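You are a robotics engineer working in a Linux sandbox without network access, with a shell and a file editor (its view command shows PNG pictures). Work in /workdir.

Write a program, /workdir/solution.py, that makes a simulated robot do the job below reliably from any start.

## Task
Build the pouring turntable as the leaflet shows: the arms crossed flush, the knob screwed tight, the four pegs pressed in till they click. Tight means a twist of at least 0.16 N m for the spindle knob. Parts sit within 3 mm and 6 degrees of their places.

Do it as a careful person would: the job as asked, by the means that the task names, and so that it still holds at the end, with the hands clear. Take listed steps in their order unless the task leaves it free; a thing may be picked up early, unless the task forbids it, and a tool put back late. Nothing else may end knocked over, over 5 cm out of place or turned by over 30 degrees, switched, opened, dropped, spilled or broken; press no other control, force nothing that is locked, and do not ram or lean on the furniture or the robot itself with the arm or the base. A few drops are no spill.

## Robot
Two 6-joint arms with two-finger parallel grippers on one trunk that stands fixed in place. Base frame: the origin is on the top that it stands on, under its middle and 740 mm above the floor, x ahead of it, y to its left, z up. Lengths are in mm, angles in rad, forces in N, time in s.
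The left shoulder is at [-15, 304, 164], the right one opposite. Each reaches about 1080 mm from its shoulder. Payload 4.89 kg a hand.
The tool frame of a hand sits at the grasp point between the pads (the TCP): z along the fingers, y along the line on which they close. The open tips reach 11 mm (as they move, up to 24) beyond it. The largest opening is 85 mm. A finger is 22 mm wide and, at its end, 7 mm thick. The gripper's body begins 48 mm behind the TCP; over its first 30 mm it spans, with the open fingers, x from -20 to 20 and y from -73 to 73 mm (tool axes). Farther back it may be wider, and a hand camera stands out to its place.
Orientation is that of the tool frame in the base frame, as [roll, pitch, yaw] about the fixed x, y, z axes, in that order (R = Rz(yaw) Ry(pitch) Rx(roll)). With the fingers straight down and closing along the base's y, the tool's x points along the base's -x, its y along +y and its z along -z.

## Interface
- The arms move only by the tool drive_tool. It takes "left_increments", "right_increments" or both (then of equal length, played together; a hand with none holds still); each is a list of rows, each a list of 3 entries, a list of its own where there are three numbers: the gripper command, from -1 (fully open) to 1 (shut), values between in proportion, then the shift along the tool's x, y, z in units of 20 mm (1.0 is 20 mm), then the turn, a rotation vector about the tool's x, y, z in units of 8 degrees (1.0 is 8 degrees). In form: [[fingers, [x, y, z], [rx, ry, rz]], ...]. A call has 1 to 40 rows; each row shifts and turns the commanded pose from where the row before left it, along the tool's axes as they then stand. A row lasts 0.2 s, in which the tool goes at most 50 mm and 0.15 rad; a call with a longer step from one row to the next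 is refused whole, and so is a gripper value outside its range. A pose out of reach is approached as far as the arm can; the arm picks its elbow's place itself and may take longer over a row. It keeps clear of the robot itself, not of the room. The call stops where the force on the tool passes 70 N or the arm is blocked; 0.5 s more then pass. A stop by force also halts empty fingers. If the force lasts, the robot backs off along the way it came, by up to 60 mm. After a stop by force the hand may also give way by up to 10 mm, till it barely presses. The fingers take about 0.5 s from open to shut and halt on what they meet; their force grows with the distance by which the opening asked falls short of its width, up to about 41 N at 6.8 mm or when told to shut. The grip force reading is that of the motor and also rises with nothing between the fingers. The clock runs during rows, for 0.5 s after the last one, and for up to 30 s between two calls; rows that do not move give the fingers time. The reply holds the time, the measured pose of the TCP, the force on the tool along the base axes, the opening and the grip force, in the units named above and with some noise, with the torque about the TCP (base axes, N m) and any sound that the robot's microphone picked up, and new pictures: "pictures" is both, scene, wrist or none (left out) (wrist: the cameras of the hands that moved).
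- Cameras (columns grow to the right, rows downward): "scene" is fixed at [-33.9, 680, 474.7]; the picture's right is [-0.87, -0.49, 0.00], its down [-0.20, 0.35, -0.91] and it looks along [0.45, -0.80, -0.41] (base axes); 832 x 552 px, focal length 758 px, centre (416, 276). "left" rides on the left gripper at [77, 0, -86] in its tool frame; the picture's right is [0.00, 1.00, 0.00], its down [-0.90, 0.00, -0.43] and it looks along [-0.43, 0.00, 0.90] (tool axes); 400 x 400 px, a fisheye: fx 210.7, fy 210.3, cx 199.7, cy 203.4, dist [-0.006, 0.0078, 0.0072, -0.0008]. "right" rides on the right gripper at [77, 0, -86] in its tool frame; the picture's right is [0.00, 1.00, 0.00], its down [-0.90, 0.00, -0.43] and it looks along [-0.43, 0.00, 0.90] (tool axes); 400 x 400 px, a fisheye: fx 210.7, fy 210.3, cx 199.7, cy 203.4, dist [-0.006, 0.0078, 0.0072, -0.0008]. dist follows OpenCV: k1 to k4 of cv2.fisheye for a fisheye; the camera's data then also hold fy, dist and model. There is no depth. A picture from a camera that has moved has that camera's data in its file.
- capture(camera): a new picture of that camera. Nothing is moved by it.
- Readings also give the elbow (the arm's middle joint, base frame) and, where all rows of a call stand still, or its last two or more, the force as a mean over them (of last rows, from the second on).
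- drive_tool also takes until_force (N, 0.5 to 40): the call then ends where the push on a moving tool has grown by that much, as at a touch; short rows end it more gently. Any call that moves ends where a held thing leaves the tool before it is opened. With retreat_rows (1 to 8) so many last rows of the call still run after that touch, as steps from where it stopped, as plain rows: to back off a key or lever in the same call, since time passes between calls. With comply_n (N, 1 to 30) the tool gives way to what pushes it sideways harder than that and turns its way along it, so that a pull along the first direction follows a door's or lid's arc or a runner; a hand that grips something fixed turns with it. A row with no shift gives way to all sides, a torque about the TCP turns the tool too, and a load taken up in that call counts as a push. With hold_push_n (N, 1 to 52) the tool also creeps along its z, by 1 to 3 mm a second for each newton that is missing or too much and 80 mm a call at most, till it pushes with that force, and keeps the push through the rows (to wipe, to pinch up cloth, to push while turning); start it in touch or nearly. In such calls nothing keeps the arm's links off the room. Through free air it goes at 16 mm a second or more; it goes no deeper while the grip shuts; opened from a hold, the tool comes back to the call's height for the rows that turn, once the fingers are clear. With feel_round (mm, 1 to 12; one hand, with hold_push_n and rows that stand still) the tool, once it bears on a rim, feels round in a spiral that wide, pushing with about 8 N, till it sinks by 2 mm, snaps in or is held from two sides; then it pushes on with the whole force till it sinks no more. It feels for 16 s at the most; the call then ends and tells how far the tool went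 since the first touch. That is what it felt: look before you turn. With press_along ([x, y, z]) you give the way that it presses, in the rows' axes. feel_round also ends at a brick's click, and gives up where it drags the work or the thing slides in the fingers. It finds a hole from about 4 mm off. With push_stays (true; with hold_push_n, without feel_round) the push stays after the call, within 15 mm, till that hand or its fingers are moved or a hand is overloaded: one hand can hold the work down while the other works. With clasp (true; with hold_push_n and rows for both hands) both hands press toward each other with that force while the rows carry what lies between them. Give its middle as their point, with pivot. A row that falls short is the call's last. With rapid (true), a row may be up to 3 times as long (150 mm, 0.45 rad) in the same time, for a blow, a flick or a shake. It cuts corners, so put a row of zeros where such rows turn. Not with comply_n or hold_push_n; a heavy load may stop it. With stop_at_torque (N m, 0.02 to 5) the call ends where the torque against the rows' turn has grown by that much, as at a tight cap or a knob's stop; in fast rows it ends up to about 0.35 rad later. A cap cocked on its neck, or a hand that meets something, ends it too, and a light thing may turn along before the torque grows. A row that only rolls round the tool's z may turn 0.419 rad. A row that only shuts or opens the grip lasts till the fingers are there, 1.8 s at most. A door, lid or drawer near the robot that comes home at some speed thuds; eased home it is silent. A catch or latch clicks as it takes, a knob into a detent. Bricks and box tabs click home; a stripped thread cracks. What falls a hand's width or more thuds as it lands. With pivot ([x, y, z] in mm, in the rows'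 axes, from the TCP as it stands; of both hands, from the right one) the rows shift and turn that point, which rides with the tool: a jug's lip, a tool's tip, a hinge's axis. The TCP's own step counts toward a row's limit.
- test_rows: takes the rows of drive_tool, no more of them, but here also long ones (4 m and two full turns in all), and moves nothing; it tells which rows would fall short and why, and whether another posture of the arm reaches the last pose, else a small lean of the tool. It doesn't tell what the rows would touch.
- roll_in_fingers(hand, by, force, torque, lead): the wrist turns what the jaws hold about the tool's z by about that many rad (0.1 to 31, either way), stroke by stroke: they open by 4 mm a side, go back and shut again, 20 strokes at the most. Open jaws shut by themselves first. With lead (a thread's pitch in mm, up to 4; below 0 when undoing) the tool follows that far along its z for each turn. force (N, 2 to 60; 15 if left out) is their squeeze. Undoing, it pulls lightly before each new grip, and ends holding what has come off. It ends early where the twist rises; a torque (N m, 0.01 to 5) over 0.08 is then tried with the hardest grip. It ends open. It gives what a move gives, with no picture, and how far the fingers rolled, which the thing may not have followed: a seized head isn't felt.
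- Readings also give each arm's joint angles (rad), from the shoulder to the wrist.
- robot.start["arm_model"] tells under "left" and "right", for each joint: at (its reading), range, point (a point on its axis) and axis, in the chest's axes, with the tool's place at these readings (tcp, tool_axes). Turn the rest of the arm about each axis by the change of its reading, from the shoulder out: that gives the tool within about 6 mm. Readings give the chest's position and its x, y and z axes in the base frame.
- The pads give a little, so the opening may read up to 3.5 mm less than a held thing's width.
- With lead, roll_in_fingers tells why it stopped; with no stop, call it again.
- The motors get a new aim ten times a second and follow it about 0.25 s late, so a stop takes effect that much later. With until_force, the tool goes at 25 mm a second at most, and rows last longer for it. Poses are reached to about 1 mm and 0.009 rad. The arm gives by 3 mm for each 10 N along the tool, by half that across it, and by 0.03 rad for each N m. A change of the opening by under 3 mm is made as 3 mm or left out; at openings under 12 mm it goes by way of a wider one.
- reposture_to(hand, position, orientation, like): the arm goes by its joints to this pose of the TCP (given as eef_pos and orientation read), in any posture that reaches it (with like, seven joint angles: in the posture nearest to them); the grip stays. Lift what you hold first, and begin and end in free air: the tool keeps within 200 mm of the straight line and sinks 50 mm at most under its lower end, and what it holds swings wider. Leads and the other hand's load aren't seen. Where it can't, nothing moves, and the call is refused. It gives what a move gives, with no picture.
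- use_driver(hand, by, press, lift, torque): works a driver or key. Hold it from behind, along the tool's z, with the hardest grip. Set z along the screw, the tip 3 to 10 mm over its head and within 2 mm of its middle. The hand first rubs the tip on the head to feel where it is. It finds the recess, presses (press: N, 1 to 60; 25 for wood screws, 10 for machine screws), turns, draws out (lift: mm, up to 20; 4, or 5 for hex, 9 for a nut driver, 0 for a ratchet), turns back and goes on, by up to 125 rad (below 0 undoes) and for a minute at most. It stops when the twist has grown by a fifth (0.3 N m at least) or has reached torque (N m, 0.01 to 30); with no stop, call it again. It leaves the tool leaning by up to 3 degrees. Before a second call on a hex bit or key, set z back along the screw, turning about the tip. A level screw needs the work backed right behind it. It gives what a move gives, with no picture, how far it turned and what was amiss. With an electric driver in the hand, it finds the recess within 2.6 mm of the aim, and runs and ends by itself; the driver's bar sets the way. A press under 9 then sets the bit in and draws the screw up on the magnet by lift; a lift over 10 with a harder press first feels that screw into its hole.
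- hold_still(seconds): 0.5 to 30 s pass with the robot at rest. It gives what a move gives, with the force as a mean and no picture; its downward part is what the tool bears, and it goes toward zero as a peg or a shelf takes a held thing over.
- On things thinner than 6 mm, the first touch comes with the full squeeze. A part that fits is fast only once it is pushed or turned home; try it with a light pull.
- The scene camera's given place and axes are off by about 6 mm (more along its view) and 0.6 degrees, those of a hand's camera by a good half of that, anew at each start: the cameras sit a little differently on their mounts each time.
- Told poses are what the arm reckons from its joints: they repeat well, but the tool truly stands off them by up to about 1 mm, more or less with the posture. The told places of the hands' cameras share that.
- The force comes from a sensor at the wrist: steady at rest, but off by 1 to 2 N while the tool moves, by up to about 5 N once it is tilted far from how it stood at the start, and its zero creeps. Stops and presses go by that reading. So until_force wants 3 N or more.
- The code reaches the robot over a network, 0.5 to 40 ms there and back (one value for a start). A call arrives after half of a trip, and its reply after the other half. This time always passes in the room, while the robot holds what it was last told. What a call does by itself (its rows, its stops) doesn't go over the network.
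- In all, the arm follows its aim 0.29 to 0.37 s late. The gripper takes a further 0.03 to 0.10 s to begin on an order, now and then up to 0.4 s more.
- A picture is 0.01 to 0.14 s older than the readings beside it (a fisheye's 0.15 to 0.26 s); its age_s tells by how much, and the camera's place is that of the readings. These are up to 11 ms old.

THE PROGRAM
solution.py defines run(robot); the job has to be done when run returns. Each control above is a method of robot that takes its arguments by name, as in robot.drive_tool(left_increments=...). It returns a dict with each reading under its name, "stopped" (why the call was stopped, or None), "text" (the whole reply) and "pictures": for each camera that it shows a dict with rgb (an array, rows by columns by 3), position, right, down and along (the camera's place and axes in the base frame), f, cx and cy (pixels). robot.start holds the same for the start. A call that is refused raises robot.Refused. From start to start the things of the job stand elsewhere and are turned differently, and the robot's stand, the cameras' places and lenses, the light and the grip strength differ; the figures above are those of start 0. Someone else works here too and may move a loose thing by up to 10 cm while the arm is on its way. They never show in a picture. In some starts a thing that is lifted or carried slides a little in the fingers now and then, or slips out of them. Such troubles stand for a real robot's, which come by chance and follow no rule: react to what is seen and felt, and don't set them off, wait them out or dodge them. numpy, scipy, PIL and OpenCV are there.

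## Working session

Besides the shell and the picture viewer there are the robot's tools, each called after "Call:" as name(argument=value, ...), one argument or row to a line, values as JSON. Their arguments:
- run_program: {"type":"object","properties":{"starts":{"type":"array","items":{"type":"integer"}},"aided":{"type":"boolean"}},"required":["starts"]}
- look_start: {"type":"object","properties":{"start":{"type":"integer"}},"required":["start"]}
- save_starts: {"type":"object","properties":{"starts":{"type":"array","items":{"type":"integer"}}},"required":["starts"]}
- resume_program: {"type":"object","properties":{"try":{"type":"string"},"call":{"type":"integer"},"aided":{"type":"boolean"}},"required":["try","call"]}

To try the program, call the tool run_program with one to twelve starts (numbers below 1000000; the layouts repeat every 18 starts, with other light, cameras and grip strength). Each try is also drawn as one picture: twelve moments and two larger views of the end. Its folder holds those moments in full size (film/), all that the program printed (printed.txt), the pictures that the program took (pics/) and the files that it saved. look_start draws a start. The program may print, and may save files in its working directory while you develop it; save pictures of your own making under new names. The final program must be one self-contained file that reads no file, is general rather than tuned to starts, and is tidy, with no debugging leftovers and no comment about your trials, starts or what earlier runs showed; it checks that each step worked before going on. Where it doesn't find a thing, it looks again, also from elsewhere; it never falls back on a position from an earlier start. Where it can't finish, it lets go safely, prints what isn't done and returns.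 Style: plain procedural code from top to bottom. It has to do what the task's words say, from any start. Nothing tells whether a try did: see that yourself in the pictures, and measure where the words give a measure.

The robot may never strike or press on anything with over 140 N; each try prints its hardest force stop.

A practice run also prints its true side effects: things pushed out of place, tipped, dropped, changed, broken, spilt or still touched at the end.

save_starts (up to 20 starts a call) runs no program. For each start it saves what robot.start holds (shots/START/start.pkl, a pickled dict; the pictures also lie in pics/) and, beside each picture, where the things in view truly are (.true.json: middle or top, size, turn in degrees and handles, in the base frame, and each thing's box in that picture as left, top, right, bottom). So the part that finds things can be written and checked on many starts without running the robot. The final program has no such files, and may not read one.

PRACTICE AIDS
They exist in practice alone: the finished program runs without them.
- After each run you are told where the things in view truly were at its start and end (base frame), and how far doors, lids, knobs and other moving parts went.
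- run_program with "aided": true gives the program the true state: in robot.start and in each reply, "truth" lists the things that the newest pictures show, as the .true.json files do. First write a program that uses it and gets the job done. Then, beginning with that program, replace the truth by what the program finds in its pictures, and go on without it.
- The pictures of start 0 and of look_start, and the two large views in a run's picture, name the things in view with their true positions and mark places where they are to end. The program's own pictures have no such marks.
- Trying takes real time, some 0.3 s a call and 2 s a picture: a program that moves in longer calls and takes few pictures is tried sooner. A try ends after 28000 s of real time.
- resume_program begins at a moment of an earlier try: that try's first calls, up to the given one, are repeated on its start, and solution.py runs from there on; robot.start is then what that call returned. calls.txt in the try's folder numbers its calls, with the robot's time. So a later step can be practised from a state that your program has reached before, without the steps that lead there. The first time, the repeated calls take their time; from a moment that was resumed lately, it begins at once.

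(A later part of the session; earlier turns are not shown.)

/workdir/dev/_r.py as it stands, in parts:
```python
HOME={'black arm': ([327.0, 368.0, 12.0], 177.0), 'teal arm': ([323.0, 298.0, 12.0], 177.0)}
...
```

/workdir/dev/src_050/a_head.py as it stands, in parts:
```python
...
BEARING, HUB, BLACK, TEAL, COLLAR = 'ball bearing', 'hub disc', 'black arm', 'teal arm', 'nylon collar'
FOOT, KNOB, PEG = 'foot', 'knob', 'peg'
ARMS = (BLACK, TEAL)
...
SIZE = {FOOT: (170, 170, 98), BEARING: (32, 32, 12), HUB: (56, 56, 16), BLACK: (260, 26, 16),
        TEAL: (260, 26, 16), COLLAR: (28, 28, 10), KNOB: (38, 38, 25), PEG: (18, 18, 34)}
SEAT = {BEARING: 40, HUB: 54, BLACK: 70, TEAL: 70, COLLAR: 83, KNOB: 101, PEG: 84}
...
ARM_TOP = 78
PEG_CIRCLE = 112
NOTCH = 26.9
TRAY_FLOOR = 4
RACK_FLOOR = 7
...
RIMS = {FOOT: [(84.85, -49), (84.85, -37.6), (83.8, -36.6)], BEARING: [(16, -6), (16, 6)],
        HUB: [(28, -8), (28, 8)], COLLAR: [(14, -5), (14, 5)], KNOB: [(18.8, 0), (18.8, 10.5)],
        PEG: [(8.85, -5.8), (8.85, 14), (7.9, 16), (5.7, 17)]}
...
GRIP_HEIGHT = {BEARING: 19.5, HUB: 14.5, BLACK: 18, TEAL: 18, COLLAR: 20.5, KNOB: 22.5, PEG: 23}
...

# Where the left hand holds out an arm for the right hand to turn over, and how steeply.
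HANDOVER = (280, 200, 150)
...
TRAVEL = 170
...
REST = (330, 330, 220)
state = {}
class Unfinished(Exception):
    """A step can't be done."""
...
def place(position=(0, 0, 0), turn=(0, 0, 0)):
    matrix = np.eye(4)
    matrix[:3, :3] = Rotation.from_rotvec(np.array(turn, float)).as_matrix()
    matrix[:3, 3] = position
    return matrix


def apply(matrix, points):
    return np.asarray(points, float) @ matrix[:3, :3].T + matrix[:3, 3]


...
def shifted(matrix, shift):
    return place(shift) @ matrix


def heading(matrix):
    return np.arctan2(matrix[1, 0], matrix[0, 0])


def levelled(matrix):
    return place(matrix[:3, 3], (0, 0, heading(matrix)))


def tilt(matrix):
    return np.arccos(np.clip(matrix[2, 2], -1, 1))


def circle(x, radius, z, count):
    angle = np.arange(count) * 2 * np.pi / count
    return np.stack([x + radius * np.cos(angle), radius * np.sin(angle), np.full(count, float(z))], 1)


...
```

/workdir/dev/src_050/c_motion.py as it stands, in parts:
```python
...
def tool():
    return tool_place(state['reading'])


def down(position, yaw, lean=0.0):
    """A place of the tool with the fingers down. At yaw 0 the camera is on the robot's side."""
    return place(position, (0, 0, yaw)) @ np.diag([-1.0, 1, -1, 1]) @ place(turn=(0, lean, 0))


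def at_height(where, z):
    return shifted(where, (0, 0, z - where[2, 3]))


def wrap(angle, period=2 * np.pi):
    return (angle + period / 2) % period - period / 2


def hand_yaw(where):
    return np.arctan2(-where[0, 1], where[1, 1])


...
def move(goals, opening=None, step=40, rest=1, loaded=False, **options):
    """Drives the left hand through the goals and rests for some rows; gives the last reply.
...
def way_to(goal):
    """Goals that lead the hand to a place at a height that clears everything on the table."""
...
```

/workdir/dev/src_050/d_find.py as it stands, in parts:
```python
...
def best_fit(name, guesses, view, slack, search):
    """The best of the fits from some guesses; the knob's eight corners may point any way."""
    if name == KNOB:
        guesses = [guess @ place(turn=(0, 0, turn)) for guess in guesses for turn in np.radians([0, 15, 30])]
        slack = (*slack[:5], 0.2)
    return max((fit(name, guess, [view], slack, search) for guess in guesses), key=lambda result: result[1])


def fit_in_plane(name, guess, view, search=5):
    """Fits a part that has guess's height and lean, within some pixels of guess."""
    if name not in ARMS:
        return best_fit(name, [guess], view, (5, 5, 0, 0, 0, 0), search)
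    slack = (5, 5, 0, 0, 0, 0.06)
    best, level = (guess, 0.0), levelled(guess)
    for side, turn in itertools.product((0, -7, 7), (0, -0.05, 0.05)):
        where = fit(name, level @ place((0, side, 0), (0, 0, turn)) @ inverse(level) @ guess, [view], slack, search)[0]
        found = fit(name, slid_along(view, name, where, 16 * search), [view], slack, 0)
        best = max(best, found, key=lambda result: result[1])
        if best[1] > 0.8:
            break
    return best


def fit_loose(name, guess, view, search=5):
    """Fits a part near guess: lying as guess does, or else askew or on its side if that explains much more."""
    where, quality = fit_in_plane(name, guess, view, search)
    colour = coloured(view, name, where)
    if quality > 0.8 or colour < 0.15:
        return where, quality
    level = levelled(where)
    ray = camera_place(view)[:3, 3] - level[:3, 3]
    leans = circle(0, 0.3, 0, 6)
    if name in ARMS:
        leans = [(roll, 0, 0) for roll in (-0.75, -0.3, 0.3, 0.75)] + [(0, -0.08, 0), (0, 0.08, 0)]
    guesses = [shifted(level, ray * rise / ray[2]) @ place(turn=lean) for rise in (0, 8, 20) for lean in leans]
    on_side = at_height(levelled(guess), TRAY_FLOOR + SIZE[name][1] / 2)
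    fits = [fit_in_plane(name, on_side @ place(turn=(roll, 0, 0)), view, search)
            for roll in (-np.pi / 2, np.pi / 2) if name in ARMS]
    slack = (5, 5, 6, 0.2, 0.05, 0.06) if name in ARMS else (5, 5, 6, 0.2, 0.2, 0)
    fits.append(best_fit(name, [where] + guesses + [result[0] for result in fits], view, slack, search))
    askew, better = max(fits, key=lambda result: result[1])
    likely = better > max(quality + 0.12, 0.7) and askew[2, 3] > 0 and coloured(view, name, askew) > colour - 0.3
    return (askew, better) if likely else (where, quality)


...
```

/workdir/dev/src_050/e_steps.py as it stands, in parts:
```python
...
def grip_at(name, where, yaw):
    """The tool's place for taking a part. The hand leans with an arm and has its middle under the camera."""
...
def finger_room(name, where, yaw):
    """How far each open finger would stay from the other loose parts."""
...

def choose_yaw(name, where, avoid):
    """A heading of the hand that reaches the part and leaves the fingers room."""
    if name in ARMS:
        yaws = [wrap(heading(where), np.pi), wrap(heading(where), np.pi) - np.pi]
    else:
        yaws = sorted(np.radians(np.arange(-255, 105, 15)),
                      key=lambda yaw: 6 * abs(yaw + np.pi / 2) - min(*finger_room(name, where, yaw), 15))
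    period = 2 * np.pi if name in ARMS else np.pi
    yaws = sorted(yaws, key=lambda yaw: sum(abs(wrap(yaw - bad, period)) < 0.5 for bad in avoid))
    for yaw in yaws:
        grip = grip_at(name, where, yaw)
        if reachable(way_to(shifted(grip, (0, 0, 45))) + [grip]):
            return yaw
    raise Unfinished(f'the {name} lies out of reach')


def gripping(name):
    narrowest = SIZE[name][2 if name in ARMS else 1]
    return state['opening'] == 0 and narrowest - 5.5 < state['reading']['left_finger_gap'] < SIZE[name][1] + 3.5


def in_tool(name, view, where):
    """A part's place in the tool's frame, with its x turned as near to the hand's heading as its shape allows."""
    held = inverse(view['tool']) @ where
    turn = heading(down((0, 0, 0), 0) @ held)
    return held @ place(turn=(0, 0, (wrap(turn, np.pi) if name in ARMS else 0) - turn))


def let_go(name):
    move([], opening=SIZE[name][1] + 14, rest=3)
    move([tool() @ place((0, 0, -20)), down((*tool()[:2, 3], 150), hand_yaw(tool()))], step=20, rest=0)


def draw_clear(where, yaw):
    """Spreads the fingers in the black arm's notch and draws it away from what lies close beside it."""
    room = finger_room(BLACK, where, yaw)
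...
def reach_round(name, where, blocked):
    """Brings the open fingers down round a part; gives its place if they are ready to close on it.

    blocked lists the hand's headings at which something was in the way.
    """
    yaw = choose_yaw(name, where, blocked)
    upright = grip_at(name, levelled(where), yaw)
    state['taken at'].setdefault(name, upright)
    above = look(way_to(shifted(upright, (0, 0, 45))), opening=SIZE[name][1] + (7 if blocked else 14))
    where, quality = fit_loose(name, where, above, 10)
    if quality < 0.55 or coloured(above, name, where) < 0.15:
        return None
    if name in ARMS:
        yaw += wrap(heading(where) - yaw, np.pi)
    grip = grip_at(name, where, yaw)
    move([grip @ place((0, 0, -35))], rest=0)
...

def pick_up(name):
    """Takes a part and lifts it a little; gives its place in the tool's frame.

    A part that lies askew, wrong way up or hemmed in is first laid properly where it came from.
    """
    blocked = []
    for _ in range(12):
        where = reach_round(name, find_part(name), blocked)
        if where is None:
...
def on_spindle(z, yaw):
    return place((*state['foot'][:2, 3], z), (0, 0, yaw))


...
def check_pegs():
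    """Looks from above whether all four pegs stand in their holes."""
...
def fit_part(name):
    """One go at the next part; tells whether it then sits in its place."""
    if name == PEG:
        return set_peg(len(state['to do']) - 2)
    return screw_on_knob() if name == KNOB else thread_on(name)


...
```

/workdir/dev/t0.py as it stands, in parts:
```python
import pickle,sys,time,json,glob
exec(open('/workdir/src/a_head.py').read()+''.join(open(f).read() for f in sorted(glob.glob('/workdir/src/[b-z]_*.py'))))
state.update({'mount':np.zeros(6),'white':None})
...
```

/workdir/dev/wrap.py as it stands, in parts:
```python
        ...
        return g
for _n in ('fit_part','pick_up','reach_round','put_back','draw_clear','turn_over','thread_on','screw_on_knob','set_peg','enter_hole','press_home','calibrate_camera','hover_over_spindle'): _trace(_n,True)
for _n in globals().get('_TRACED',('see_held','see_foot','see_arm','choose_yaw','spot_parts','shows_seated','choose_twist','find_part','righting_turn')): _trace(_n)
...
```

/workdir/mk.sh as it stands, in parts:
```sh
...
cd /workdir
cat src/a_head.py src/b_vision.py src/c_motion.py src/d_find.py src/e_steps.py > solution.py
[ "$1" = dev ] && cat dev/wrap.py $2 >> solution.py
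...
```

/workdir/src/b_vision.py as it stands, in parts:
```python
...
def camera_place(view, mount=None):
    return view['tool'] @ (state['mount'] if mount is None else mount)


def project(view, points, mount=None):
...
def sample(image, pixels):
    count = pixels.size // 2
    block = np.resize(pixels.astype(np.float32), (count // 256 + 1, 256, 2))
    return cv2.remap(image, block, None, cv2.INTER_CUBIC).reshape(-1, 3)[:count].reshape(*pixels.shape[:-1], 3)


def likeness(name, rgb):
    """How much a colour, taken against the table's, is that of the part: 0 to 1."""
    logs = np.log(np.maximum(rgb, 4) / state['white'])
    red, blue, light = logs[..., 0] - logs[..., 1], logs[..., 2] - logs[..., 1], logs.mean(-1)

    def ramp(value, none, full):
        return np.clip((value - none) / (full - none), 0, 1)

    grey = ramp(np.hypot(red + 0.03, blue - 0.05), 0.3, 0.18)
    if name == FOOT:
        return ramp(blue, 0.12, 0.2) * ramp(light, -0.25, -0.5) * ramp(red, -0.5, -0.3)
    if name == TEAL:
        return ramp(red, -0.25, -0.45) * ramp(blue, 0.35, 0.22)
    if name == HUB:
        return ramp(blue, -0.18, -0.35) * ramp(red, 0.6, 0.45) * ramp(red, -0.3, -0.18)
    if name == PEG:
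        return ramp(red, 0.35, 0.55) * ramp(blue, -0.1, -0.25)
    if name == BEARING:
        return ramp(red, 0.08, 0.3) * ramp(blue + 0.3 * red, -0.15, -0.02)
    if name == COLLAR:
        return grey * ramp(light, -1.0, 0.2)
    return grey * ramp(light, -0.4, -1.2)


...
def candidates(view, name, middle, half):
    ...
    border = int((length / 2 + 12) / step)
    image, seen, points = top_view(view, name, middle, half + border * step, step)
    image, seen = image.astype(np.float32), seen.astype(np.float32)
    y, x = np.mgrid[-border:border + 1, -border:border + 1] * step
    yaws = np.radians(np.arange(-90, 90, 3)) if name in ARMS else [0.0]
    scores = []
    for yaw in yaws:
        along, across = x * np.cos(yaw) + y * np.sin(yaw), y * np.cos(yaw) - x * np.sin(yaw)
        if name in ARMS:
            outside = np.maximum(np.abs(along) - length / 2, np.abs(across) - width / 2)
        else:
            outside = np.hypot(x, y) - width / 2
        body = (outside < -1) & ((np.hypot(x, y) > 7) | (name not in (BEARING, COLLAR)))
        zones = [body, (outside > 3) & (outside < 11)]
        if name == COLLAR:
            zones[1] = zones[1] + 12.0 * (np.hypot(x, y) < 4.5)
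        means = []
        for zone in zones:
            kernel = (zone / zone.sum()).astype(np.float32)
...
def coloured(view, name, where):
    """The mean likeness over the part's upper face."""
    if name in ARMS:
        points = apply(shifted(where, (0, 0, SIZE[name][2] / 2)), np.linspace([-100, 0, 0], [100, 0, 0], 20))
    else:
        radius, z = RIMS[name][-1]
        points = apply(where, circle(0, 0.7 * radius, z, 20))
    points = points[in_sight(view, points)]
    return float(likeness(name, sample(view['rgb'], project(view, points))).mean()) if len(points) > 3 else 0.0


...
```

```bash
cd /workdir; python3 - <<'E'
def sub(p,old,new):
    s=open(p).read(); assert s.count(old)==1,(p,old,s.count(old)); open(p,'w').write(s.replace(old,new))
A,B,C,D,E=['src/'+n for n in ('a_head.py','b_vision.py','c_motion.py','d_find.py','e_steps.py')]
sub(A,"PEG_CIRCLE = 112\n","PEG_CIRCLE = 112\nPEG_HEAD = 5.6\n")
sub(A,"# Where the left hand holds out an arm","""# A lying peg: the TCP's height over its head, and the hand's lean as it takes the peg to stand it up.
LYING_GRIP = 17.5
RAISING_LEAN = np.radians(-20)

# Within this distance of the spindle, the cross may be in the way of the hand.
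NEAR_CROSS = 200

# Where the left hand holds out an arm""")
sub(A,"def circle(","""def lying(name, where):
    return name == PEG and tilt(where) > 1


def peg_head(where):
    return apply(where, (0, 0, PEG_HEAD))


def circle(""")
sub(B,'''    """The mean likeness over the part's upper face."""''','''    """The mean likeness over the part's upper face, or over the middle of a peg's head."""''')
sub(B,"        radius, z = RIMS[name][-1]\n        points = apply(where, circle(0, 0.7","        radius, z = (6, PEG_HEAD) if name == PEG else RIMS[name][-1]\n        points = apply(where, circle(0, 0.7")
sub(D,"""def fit_loose(""",'''def fit_lying(guess, view, search):
    """Fits a peg that lies on its side, on the line of sight to the head of guess."""
    head = peg_head(guess)
    ray = camera_place(view)[:3, 3] - head
    guesses = [place(head + ray * (z - head[2]) / ray[2], (0, 0, yaw)) @ place((0, PEG_HEAD, 0), (np.pi / 2, 0, 0))
               for z in (10, 23) for yaw in np.arange(8) * np.pi / 8]
    return best_fit(PEG, guesses, view, (5, 5, 4, 0.05, 0, 0.3), search)


def fit_loose(''')
sub(D,"""    askew, better = max(""","""    if name == PEG:
        fits.append(fit_lying(where, view, search))
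    askew, better = max(""")
sub(E,'''    if name not in ARMS:
        return down(where[:3, 3], yaw) @''','''    if lying(name, where):
        return down(peg_head(where), yaw) @ place((0, 0, -LYING_GRIP))
    if name not in ARMS:
        return down(where[:3, 3], yaw) @''')
sub(E,'''def choose_yaw(name, where, avoid):
    """A heading of the hand that reaches the part and leaves the fingers room."""
    if name in ARMS:
        yaws = [wrap(heading(where), np.pi), wrap(heading(where), np.pi) - np.pi]
    else:
        yaws = sorted(np.radians(np.arange(-255, 105, 15)),
                      key=lambda yaw: 6 * abs(yaw + np.pi / 2) - min(*finger_room(name, where, yaw), 15))
    period = 2 * np.pi if name in ARMS else np.pi
''','''def aligned(name, where, yaw):
    """The heading of the hand nearest to yaw that lies along an arm or a lying peg."""
    if name in ARMS or lying(name, where):
        return yaw + wrap(heading(where) + np.pi / 2 * (name == PEG) - yaw, np.pi)
    return yaw


def turn_cross(cross):
    """Straddles the black arm with open fingers and turns the cross to a heading."""
    goals = [on_spindle(SEAT[BLACK], yaw) @ down((70, 0, 22), 0) for yaw in np.linspace(state['cross'], cross, 12)]
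    move(way_to(shifted(goals[0], (0, 0, 30))), opening=SIZE[BLACK][1] + 14)
    if not move(goals[:1], step=8, rest=0, until_force=6)['stopped']:
        move([], opening=SIZE[BLACK][1] + 3, rest=2)
        move(goals, rest=3)
        state['cross'] = hand_yaw(tool())
    let_go(BLACK)


def make_room(where):
    """Turns the cross away from a part near it; gives the hand's best heading for taking that part."""
    x, y = where[:2, 3] - state['foot'][:2, 3]
    if TEAL in state['to do'] or np.hypot(x, y) > NEAR_CROSS:
        return -np.pi / 2
    cross = wrap(np.arctan2(y, x), np.pi / 2) - np.pi / 4
    if abs(wrap(cross - state['cross'], np.pi / 2)) > 0.12:
        turn_cross(cross)
    return np.arctan2(-y, -x)


def choose_yaw(name, where, avoid):
    """A heading of the hand that reaches the part and leaves the fingers room."""
    best = 0 if name in ARMS else make_room(where)
    yaws = sorted((aligned(name, where, yaw) for yaw in best + np.radians(np.arange(-180, 180, 15))),
                  key=lambda yaw: 6 * abs(wrap(yaw - best)) - min(*finger_room(name, where, yaw), 15))
    period = 2 * np.pi if name in ARMS or lying(name, where) else np.pi
''')
sub(E,"    upright = grip_at(name, levelled(where), yaw)\n","    upright = grip_at(name, where if lying(name, where) else levelled(where), yaw)\n")
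sub(E,"""    if name in ARMS:
        yaw += wrap(heading(where) - yaw, np.pi)
    grip =""","""    yaw = aligned(name, where, yaw)
    grip =""")
sub(E,'''def pick_up(name):''','''def stand_up(view, where):
    """Lays a gripped, lying peg where the black arm lay, takes it anew with a leaning hand and stands it up."""
    near_end = peg_head(where) + view['tool'][:3, 0] * (SIZE[PEG][2] / 2 - PEG_HEAD)
    head_first = likeness(PEG, sample(view['rgb'], project(view, near_end + circle(0, 1.5, 0, 8)))).mean() > 0.5
    floor = state['taken at'][BLACK][:3, 3] - (0, 0, GRIP_HEIGHT[BLACK] + SIZE[BLACK][2] / 2)
    head = floor + (0, 0, SIZE[PEG][1] / 2)
    laid = down(head, np.pi / 2 if head_first else -np.pi / 2) @ place((0, 0, -LYING_GRIP))
    move([at_height(tool(), TRAVEL)], step=5, rest=0, until_force=15)
    move(way_to(shifted(laid, (0, 0, 12))))
    if gripping(PEG):
        move([laid], step=3, rest=0, until_force=4)
    laid_down = gripping(PEG)
    let_go(PEG)
    if not laid_down:
        return
    hold = place((3, 0, -LYING_GRIP - 3))
    grip = down(head, np.pi / 2, RAISING_LEAN) @ hold
    move(way_to(shifted(grip, (0, 0, 25))), opening=45)
    move([grip], step=5, rest=0, until_force=6)
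    move([], opening=0, rest=5)
    standing = place(floor + (0, 0, SIZE[PEG][2] / 2))
    stood = down(peg_head(standing), np.pi / 2, RAISING_LEAN + np.pi / 2) @ hold
    move([shifted(grip, (0, 0, 40)), shifted(stood, (0, 0, 30)), shifted(stood, (0, 0, 6))], step=15, rest=2)
    move([shifted(stood, (0, 0, -2))], step=1, rest=0, until_force=3)
    move([], opening=45, rest=4)
    move([tool() @ place((0, 0, -40)), down((*floor[:2], TRAVEL), np.pi / 2)], step=20)
    state['loose'][PEG].insert(0, standing)
    state['last seen'][PEG] = floor[:2]


def pick_up(name):''')
sub(E,"""            let_go(name)
            continue
        held = in""".replace("        held = in","        fits = "),"""            let_go(name)
            continue
        if lying(name, where):
            stand_up(view, where)
            blocked.clear()
            continue
        fits = """)
E
cat > dev/b8.py <<'E'
def body():
    state['to do'][:]=[n for n in state['to do'] if n==PEG]
    state['taken at'][BLACK]=grip_at(BLACK,place(HOME[BLACK][0]),wrap(np.radians(HOME[BLACK][1]),np.pi))
    state['taken at'].pop(PEG)
    while state['to do']:
        if not any(fit_part(PEG) for _ in range(6)): raise Unfinished('peg')
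        state['to do'].pop(0)
    check_pegs()
    move(way_to(down(REST, 0)))
E
sed -i "s/'turn_over','thread_on'/'turn_over','stand_up','turn_cross','thread_on'/" dev/wrap.py
grep -E "DROP|find_part|reach_round  ->|put_back" runs/051_start1034/log.txt | cut -c1-150; head -3 runs/051_start1034/calls.txt; tail -2 runs/051_start1034/calls.txt
```

```text
  == find_part [peg] -> <356.9,-274.0,24.0 h0.0 t0.0>
  << reach_round  -> <356.9,-274.2,24.0 h0.0 t0.0>
DROP peg 3 10 [ 336. -171.  170.]
  == find_part [peg] -> <352.0,-224.2,24.0 h0.0 t0.0>
  << reach_round  -> <352.0,-224.3,24.0 h0.0 t0.0>
DROP peg 9 21 [334. -56. 169.]
  == find_part [peg] -> <361.6,-324.1,24.0 h0.0 t0.0>
  << reach_round  -> <361.4,-323.9,24.0 h0.0 t0.0>
DROP peg 12 21 [219. -30. 169.]
  == find_part [peg] -> <347.1,-174.4,24.0 h0.0 t0.0>
  << reach_round  -> <347.3,-174.5,24.0 h0.0 t0.0>
DROP peg 8 10 [159. -65. 141.]
1 0.8 s drive_tool
2 2.5 s drive_tool
3 10.0 s drive_tool
146 450.9 s drive_tool
147 455.1 s drive_tool
```

```bash
cd /workdir && ls && cat mk.sh && wc -l src/* && cat src/a_head.py src/b_vision.py
```

```text
__pycache__
dev
mk.sh
pics
runs
shots
solution.py
src
start0
#!/bin/sh
cd /workdir
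cat src/a_head.py src/b_vision.py src/c_motion.py src/d_find.py src/e_steps.py > solution.py
[ "$1" = dev ] && cat dev/wrap.py $2 >> solution.py
python3 -m py_compile solution.py && wc -l solution.py
  147 src/a_head.py
  308 src/b_vision.py
  135 src/c_motion.py
  150 src/d_find.py
  513 src/e_steps.py
 1253 total
"""Builds the pouring turntable with the left hand, guided by that hand's camera.

The right hand keeps out of the way, and helps only to turn over an arm that lies wrong way up.
A place is a 4 x 4 matrix in the base frame, in mm. A part's own frame lies at the middle of its
bounding box, with z up as the part sits in the finished turntable and x along an arm.
"""
import itertools

import cv2
import numpy as np
from scipy.optimize import least_squares
from scipy.spatial.transform import Rotation

BEARING, HUB, BLACK, TEAL, COLLAR = 'ball bearing', 'hub disc', 'black arm', 'teal arm', 'nylon collar'
FOOT, KNOB, PEG = 'foot', 'knob', 'peg'
ARMS = (BLACK, TEAL)

# The kit. Sizes are along x, y, z; a seat is the height of a part's middle in the turntable.
SIZE = {FOOT: (170, 170, 98), BEARING: (32, 32, 12), HUB: (56, 56, 16), BLACK: (260, 26, 16),
        TEAL: (260, 26, 16), COLLAR: (28, 28, 10), KNOB: (38, 38, 25), PEG: (18, 18, 34)}
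SEAT = {BEARING: 40, HUB: 54, BLACK: 70, TEAL: 70, COLLAR: 83, KNOB: 101, PEG: 84}
SPINDLE_TOP = 98
ARM_TOP = 78
PEG_CIRCLE = 112
PEG_HEAD = 5.6
NOTCH = 26.9
TRAY_FLOOR = 4
RACK_FLOOR = 7
THREAD_PITCH = 1.25
LEAST_TURNS = 4
KNOB_TORQUE = 0.22

# Round bodies as (radius, z) of their rims, and the circles that show on a part as (x, radius, z).
RIMS = {FOOT: [(84.85, -49), (84.85, -37.6), (83.8, -36.6)], BEARING: [(16, -6), (16, 6)],
        HUB: [(28, -8), (28, 8)], COLLAR: [(14, -5), (14, 5)], KNOB: [(18.8, 0), (18.8, 10.5)],
        PEG: [(8.85, -5.8), (8.85, 14), (7.9, 16), (5.7, 17)]}
CIRCLES = {BEARING: [(0, 16, 6), (0, 13.35, 6), (0, 8.95, 6), (0, 6.15, 6)], HUB: [(0, 6.15, 8)],
           COLLAR: [(0, 14, 5), (0, 6.2, 5)],
           BLACK: [(-PEG_CIRCLE, 4.15, 8), (0, 6.15, 8), (PEG_CIRCLE, 4.15, 8)]}

# The teal arm has the black one's shape, with the notch below.
TURNED_OVER = np.array([1, -1, -1])

# Gripping: the TCP's height over a part's middle, and how far from its middle an arm is taken.
GRIP_HEIGHT = {BEARING: 19.5, HUB: 14.5, BLACK: 18, TEAL: 18, COLLAR: 20.5, KNOB: 22.5, PEG: 23}
ARM_GRIP = 32

# How much higher an arm is taken where a rim is in the fingers' way, and how far the hand may lean with it.
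SHALLOW_GRIP = 9
MOST_LEAN = np.radians(25)

# A lying peg: the TCP's height over its head, and the hand's lean as it takes the peg to stand it up.
LYING_GRIP = 17.5
RAISING_LEAN = np.radians(-20)

# Within this distance of the spindle, the cross may be in the way of the hand.
NEAR_CROSS = 200

# Where the left hand holds out an arm for the right hand to turn over, and how steeply.
HANDOVER = (280, 200, 150)
HANDOVER_SLOPE = np.radians(40)

# The TCP's height for crossing the work, and for crossing the leaflet while staying under the shelf.
TRAVEL = 170
OVER_LEAFLET = 290

# A hand beyond this x and within this y may stand behind the leaflet's top edge.
LEAFLET_X = 570
LEAFLET_Y = 380

# How a peg leans outward, in degrees: as it enters its hole, and as it is pressed, since the arm then dips.
PEG_LEAN = -14
PRESS_LEAN = 2.5

# The axes that the robot's arms swing about, and how far their wrists stand out sideways.
SWING_AXIS = {'left': np.array([60, 420]), 'right': np.array([60, -420])}
WRIST_OFFSET = 134

# The right arm's first joint when it is out of the way, and when it is about to help.
PARKED = -2.7
HELPING = 0.5

# Places of the hand (x, y, z, yaw) from which its camera covers the table.
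LOOKOUTS = [(330, 0, 240, 0), (320, 270, 200, 0), (290, -300, 200, -np.pi / 2), (290, -120, 200, -np.pi / 2),
            (400, -200, 200, -np.pi / 2), (230, 60, 220, -np.pi / 2), (330, 170, 200, -np.pi / 2),
            (330, -420, 200, -np.pi / 2)]

# Where the hand ends, clear of the work.
REST = (330, 330, 220)

state = {}


class Unfinished(Exception):
    """A step can't be done."""


# ---------------------------------------------------------------- geometry

def place(position=(0, 0, 0), turn=(0, 0, 0)):
    matrix = np.eye(4)
    matrix[:3, :3] = Rotation.from_rotvec(np.array(turn, float)).as_matrix()
    matrix[:3, 3] = position
    return matrix


def apply(matrix, points):
    return np.asarray(points, float) @ matrix[:3, :3].T + matrix[:3, 3]


def inverse(matrix):
    return np.linalg.inv(matrix)


def shifted(matrix, shift):
    return place(shift) @ matrix


def heading(matrix):
    return np.arctan2(matrix[1, 0], matrix[0, 0])


def levelled(matrix):
    return place(matrix[:3, 3], (0, 0, heading(matrix)))


def tilt(matrix):
    return np.arccos(np.clip(matrix[2, 2], -1, 1))


def lying(name, where):
    return name == PEG and tilt(where) > 1


def peg_head(where):
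    return apply(where, (0, 0, PEG_HEAD))


def circle(x, radius, z, count):
    angle = np.arange(count) * 2 * np.pi / count
    return np.stack([x + radius * np.cos(angle), radius * np.sin(angle), np.full(count, float(z))], 1)


def tool_place(reading, hand='left'):
    matrix = place(reading[hand + '_eef_pos'])
    matrix[:3, :3] = Rotation.from_euler('xyz', reading[hand + '_orientation']).as_matrix()
    return matrix


# ---------------------------------------------------------------- pictures

def told_mount(reading):
    """The hand camera's place in the tool's frame, as the robot tells it."""
    picture = reading['pictures']['left']
    camera = place(picture['position'])
    axes = np.array([picture['right'], picture['down'], picture['along']], float).T
    camera[:3, :3] = Rotation.from_matrix(axes).as_matrix()
    return inverse(tool_place(reading)) @ camera


def table_colour(rgb):
    """The colour of the table, the brightest thing in a picture. Overexposed pixels don't count for its hue."""
    pixels = rgb[20:230, 20:380].reshape(-1, 3)
    sound = pixels[pixels.max(1) < 248]
    hue = np.median(sound[sound.sum(1) >= np.percentile(sound.sum(1), 80)], 0)
    return hue * np.percentile(pixels.sum(1), 75) / hue.sum()


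def make_view(reading):
    """What is needed of a reply's hand picture: its lens, the tool, colours and gradients."""
    picture = reading['pictures']['left']
    rgb = cv2.GaussianBlur(np.asarray(picture['rgb'], np.float32), (0, 0), 0.6)
    if state['white'] is None:
        state['white'] = table_colour(rgb)
    slopes = [cv2.Scharr(rgb, -1, dx, 1 - dx, scale=1 / 32) for dx in (1, 0)]
    return {'lens': picture, 'rgb': rgb, 'slopes': slopes, 'tool': tool_place(reading),
            'gap': reading['left_finger_gap']}


def camera_place(view, mount=None):
    return view['tool'] @ (state['mount'] if mount is None else mount)


def project(view, points, mount=None):
    local = apply(inverse(camera_place(view, mount)), points)
    lens = view['lens']
    off_axis = np.hypot(local[..., 0], local[..., 1]) + 1e-9
    angle = np.arctan2(off_axis, local[..., 2])
    bent = angle * (1 + sum(k * angle ** (2 * i + 2) for i, k in enumerate(lens['dist'])))
    return local[..., :2] * (bent / off_axis)[..., None] * [lens['f'], lens['fy']] + [lens['cx'], lens['cy']]


def in_sight(view, points):
    """Which points lie in the picture and not behind the gripper."""
    pixels = project(view, points)
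    inside = (np.abs(pixels - 200).max(-1) < 195) & (np.linalg.norm(pixels - 200, axis=-1) < 212)
    to_tool = inverse(view['tool'])
    eye, local = apply(to_tool, camera_place(view)[:3, 3]), apply(to_tool, points)
    run = np.maximum(eye[0] - local[..., 0], 1e-6)
    for face in (12, 0, -12):
        share = (eye[0] - face) / run
        y, z = (eye[i] + share * (local[..., i] - eye[i]) for i in (1, 2))
        finger = (np.abs(y) > view['gap'] / 2 - 1.5) & (np.abs(y) < view['gap'] / 2 + 45 - z)
        palm = z < np.where(np.abs(y) > 7, -25, -53)
        inside &= ~((share < 1.02) & (z < finger_reach(view['gap']) + 2) & (finger | palm))
    return inside


def finger_reach(opening):
    """How far the fingertips stand out beyond the TCP."""
    return np.interp(opening, [20, 40, 56, 70, 85], [24, 22.5, 20, 16.5, 11.5])


def sample(image, pixels):
    count = pixels.size // 2
    block = np.resize(pixels.astype(np.float32), (count // 256 + 1, 256, 2))
    return cv2.remap(image, block, None, cv2.INTER_CUBIC).reshape(-1, 3)[:count].reshape(*pixels.shape[:-1], 3)


def likeness(name, rgb):
    """How much a colour, taken against the table's, is that of the part: 0 to 1."""
    logs = np.log(np.maximum(rgb, 4) / state['white'])
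    red, blue, light = logs[..., 0] - logs[..., 1], logs[..., 2] - logs[..., 1], logs.mean(-1)

    def ramp(value, none, full):
        return np.clip((value - none) / (full - none), 0, 1)

    grey = ramp(np.hypot(red + 0.03, blue - 0.05), 0.3, 0.18)
    if name == FOOT:
        return ramp(blue, 0.12, 0.2) * ramp(light, -0.25, -0.5) * ramp(red, -0.5, -0.3)
    if name == TEAL:
        return ramp(red, -0.25, -0.45) * ramp(blue, 0.35, 0.22)
    if name == HUB:
        return ramp(blue, -0.18, -0.35) * ramp(red, 0.6, 0.45) * ramp(red, -0.3, -0.18)
    if name == PEG:
        return ramp(red, 0.35, 0.55) * ramp(blue, -0.1, -0.25)
    if name == BEARING:
        return ramp(red, 0.08, 0.3) * ramp(blue + 0.3 * red, -0.15, -0.02)
    if name == COLLAR:
        return grey * ramp(light, -1.0, 0.2)
    return grey * ramp(light, -0.4, -1.2)


def top_view(view, name, middle, half, step):
    """The part's likeness over a level square about middle, and that square's points."""
    ticks = np.arange(-half, half + step / 2, step)
    points = np.stack(np.broadcast_arrays(ticks[None, :], ticks[:, None], 0.0), -1) + middle
    seen = in_sight(view, points)
    return likeness(name, sample(view['rgb'], project(view, points))) * seen, seen, points


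def candidates(view, name, middle, half):
    """The likeliest places of an upright part at middle's height, within half of middle."""
    length, width, _ = SIZE[name]
    step = 3 if width > 60 or name in ARMS else 1.5
    border = int((length / 2 + 12) / step)
    image, seen, points = top_view(view, name, middle, half + border * step, step)
    image, seen = image.astype(np.float32), seen.astype(np.float32)
    y, x = np.mgrid[-border:border + 1, -border:border + 1] * step
    yaws = np.radians(np.arange(-90, 90, 3)) if name in ARMS else [0.0]
    scores = []
    for yaw in yaws:
        along, across = x * np.cos(yaw) + y * np.sin(yaw), y * np.cos(yaw) - x * np.sin(yaw)
        if name in ARMS:
            outside = np.maximum(np.abs(along) - length / 2, np.abs(across) - width / 2)
        else:
            outside = np.hypot(x, y) - width / 2
        body = (outside < -1) & ((np.hypot(x, y) > 7) | (name not in (BEARING, COLLAR)))
        zones = [body, (outside > 3) & (outside < 11)]
        if name == COLLAR:
            zones[1] = zones[1] + 12.0 * (np.hypot(x, y) < 4.5)
        means = []
        for zone in zones:
            kernel = (zone / zone.sum()).astype(np.float32)
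            means.append(cv2.filter2D(image, -1, kernel) / np.maximum(cv2.filter2D(seen, -1, kernel), 0.6))
        scores.append((means[0] - means[1])[border:-border, border:-border])
    best, which = np.max(scores, 0), np.argmax(scores, 0)
    peaks = np.argwhere((best >= cv2.dilate(best, np.ones((9, 9)))) & (best > 0.08))
    peaks = sorted(map(tuple, peaks), key=lambda peak: -best[peak])[:6]
    return [place(points[border:, border:][peak], (0, 0, yaws[which[peak]])) for peak in peaks]


# ---------------------------------------------------------------- fitting a part's edges

def edge_points(name, eye):
    """Points on the edges that show from eye, and the edges' directions, in the part's frame."""
    if name == TEAL:
        return [values * TURNED_OVER for values in edge_points(BLACK, eye * TURNED_OVER)]
    half = np.array(SIZE[name]) / 2
    if name == BLACK:
        corners = np.array([(x, y, z) for x in (-1, 1) for y in (-1, 1) for z in (-1, 1)]) * half
    else:
        corners = np.vstack([circle(0, radius, z, 8 if name == KNOB else 72) for radius, z in RIMS[name]])
    look = corners.mean(0) - eye
    side = np.linalg.svd(look[None])[2][1:]
    flat = (corners - eye) @ side.T / ((corners - eye) @ look)[:, None]
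    loop = corners[cv2.convexHull((flat * 1e5).astype(np.float32), returnPoints=False).ravel()]
    steps = np.roll(loop, -1, 0) - loop
    ends = np.cumsum(np.linalg.norm(steps, axis=1))
    count = 120 if half[0] > 60 else 56
    stations = (np.arange(count) + 0.5) * ends[-1] / count
    index = np.searchsorted(ends, stations)
    directions = [steps[index] / np.linalg.norm(steps[index], axis=1)[:, None]]
    points = [loop[index] + steps[index] - directions[0] * (ends[index] - stations)[:, None]]
    if name in (BEARING, COLLAR):
        points, directions = [points[0][::3]], [directions[0][::3]]
    for x, radius, z in CIRCLES.get(name, []) if abs(eye[2]) > half[2] + 0.2 * np.hypot(*eye[:2]) else []:
        points.append(circle(x, radius, np.sign(eye[2]) * z, 24))
        directions.append(np.cross([0, 0, 1], circle(0, 1, 0, 24)))
    walls = (-NOTCH / 2, NOTCH / 2)
    if name == BLACK and eye[2] > half[2]:
        points.append([(x, y, half[2]) for x in walls for y in np.linspace(-10, 10, 8)])
        directions.append([(0, 1, 0)] * 16)
    if name == BLACK and abs(eye[1]) > 1.5 * abs(eye[2]):
        points.append([(x, np.sign(eye[1]) * half[1], z) for x in walls for z in np.linspace(2, 7, 8)])
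        directions.append([(0, 0, 1)] * 16)
    points = np.vstack(points)
    if name == BLACK:
        points[(np.abs(points[:, 0]) < NOTCH / 2) & (points[:, 2] > 0), 2] = 0
    return points, np.vstack(directions)


def edge_normals(view, points, directions):
    """The pixels of points on edges, and the edges' normals in the picture."""
    pixels = project(view, points)
    along = project(view, points + 0.1 * directions) - pixels
    return pixels, along[:, ::-1] * [1, -1] / (np.linalg.norm(along, axis=1)[:, None] + 1e-9)


def edge_strength(view, pixels, normals):
    """The colour's slope across the edges, less that along them, at rows of pixels for each."""
    right, down = (sample(slope, pixels) for slope in view['slopes'])
    x, y = normals[:, None, :1], normals[:, None, 1:]
    return np.linalg.norm(right * x + down * y, axis=-1), np.linalg.norm(right * y - down * x, axis=-1)


def match_edges(view, name, where, reach, search=0):
    """Pairs the edge points with the picture's edges within reach, after the best common shift."""
    points, directions = edge_points(name, apply(inverse(where), camera_place(view)[:3, 3]))
    keep = in_sight(view, apply(where, points))
    if name in ARMS and KNOB not in state['to do']:
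        keep &= np.abs(points[:, 0]) > 30
    points = points[keep]
    pixels, normals = edge_normals(view, apply(where, points), directions[keep] @ where[:3, :3].T)
    if len(points) < 12:
        return points[:0], pixels[:0], normals[:0], np.zeros(0, bool)
    if search:
        shifts = np.mgrid[-search:search + 1, -search:search + 1].reshape(2, -1).T
        across, along = edge_strength(view, pixels[:, None] + shifts, normals)
        score = (np.maximum(across - along, 0) / (across + 8)).mean(0)
        pixels = pixels + shifts[np.argmax(score - 0.002 * np.linalg.norm(shifts, axis=1))]
    offsets = np.arange(-reach - 0.25, reach + 0.3, 0.25)
    across, along = edge_strength(view, pixels[:, None] + offsets[:, None] * normals[:, None], normals)
    peak = (across[:, 1:-1] >= across[:, :-2]) & (across[:, 1:-1] > across[:, 2:])
    merit = peak * across[:, 1:-1] / (across[:, 1:-1] + 8) * np.exp(-0.3 * (offsets[1:-1] / reach) ** 2)
    rows, best = np.arange(len(points)), merit.argmax(1) + 1
    before, top, after = (across[rows, best + i] for i in (-1, 0, 1))
    offset = offsets[best] + 0.125 * np.clip((before - after) / (before - 2 * top + after - 1e-9), -1, 1)
    clear = peak[rows, best - 1] & (top > 3) & (top > 1.3 * along[rows, best])
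    return points, pixels + offset[:, None] * normals, normals, clear


def edge_errors(view, where, match, mount=None):
    points, pixels, normals, _ = match
    return ((project(view, apply(where, points), mount) - pixels) * normals).sum(1)


def fit(name, guess, views, slack, search=5):
    """The place near guess that best explains the edges, and the share of them that it explains.

    slack tells how far the place may shift along and turn about level axes that follow its heading.
    """
    slack, change, where = np.array(slack, float), np.zeros(6), guess
    free, level = slack > 0, levelled(guess)
    lean = inverse(level) @ guess

    def moved(values):
        change[free] = values * slack[free]
        return level @ place(change[:3], change[3:]) @ lean

    def errors(values):
        found = np.concatenate([edge_errors(view, moved(values), match)[match[3]]
                                for view, match in zip(views, matches)])
        softened = np.sign(found) * scale * np.sqrt(np.log1p((found / scale) ** 2))
        return np.concatenate([softened / (0.08 * np.sqrt(len(found))), values])

    values = np.zeros(free.sum())
    for reach, scale, shift in ((2.5, 1.5, search), (2.0, 0.6, 0), (1.25, 0.35, 0)):
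        matches = [match_edges(view, name, where, reach, shift) for view in views]
        if sum(match[3].sum() for match in matches) < 12:
            return guess, 0.0
        values = least_squares(errors, values, max_nfev=25, xtol=1e-4, ftol=1e-4).x
        where = moved(values)
    good = [match[3] & (np.abs(edge_errors(view, where, match)) < 0.8) for view, match in zip(views, matches)]
    return where, float(np.concatenate(good).mean())


def slid_along(view, name, where, reach):
    """An arm's place shifted along it to where its holes and ends show best."""
    points, directions = edge_points(name, apply(inverse(where), camera_place(view)[:3, 3]))
    crosswise = np.abs(directions[:, 0]) < 0.98
    shifts = np.arange(-reach, reach + 0.1, 0.5)[:, None] * [1, 0, 0]
    tried = apply(where, points[crosswise] + shifts[:, None]).reshape(-1, 3)
    pixels, normals = edge_normals(view, tried, np.tile(directions[crosswise] @ where[:3, :3].T, (len(shifts), 1)))
    across, along = edge_strength(view, pixels[:, None], normals)
    scores = (np.maximum(across - along, 0) / (across + 5))[:, 0] * in_sight(view, tried)
    return where @ place(shifts[scores.reshape(len(shifts), -1).mean(1).argmax()])


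def coloured(view, name, where):
    """The mean likeness over the part's upper face, or over the middle of a peg's head."""
    if name in ARMS:
        points = apply(shifted(where, (0, 0, SIZE[name][2] / 2)), np.linspace([-100, 0, 0], [100, 0, 0], 20))
    else:
        radius, z = (6, PEG_HEAD) if name == PEG else RIMS[name][-1]
        points = apply(where, circle(0, 0.7 * radius, z, 20))
    points = points[in_sight(view, points)]
    return float(likeness(name, sample(view['rgb'], project(view, points))).mean()) if len(points) > 3 else 0.0


def notch_evidence(view, where):
    """Over 0 if an arm shows its notch's wall, a broad band darker than the faces beside it; under 0 if not."""
    def brightness(x, z):
        points = apply(where, [(x, y, z) for y in (-10, -8, 8, 10)])
        return np.median(sample(view['rgb'], project(view, points)).sum(1))

    return 0.8 - min(max(brightness(x, 2.5), brightness(x, 5.5)) / min(brightness(x - 3, 0), brightness(x + 3, 8))
                     for x in NOTCH / 2 + np.arange(-7, 7.1, 0.5))


def fit_mount(views, foot, depth):
    """How the hand camera sits on the tool, from views of the foot's rim and a guess of depth.

    Gives the edges' mean error in pixels (1 at most), the camera's place in the tool's frame and the foot's place.
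    """
    scale = np.array([3, 3, 5, 0.01, 0.01, 0.01, 10, 10])
    told = told_mount(state['robot'].start)

    def places(values):
        values = values * scale
        return told @ place(values[:3], values[3:6]), shifted(foot, [*values[6:], 0])

    def errors(values):
        mount, where = places(values)
        found = [edge_errors(view, where, match, mount)[match[3]] for view, match in zip(views, matches)]
        return np.concatenate(found + [0.3 * values])

    values = np.array([0, 0, depth, 0, 0, 0, 0, 0]) / scale
    for reach, search in ((3, 10), (2.5, 0), (1.5, 0)):
        state['mount'], where = places(values)
        matches = [match_edges(view, FOOT, where, reach, search) for view in views]
        values = least_squares(errors, values, loss='soft_l1', f_scale=0.3).x
    mount, where = places(values)
    misses = [np.where(match[3], edge_errors(view, where, match, mount), 1) for view, match in zip(views, matches)]
    return float(np.minimum(np.abs(np.concatenate(misses)), 1).mean()), mount, where
```

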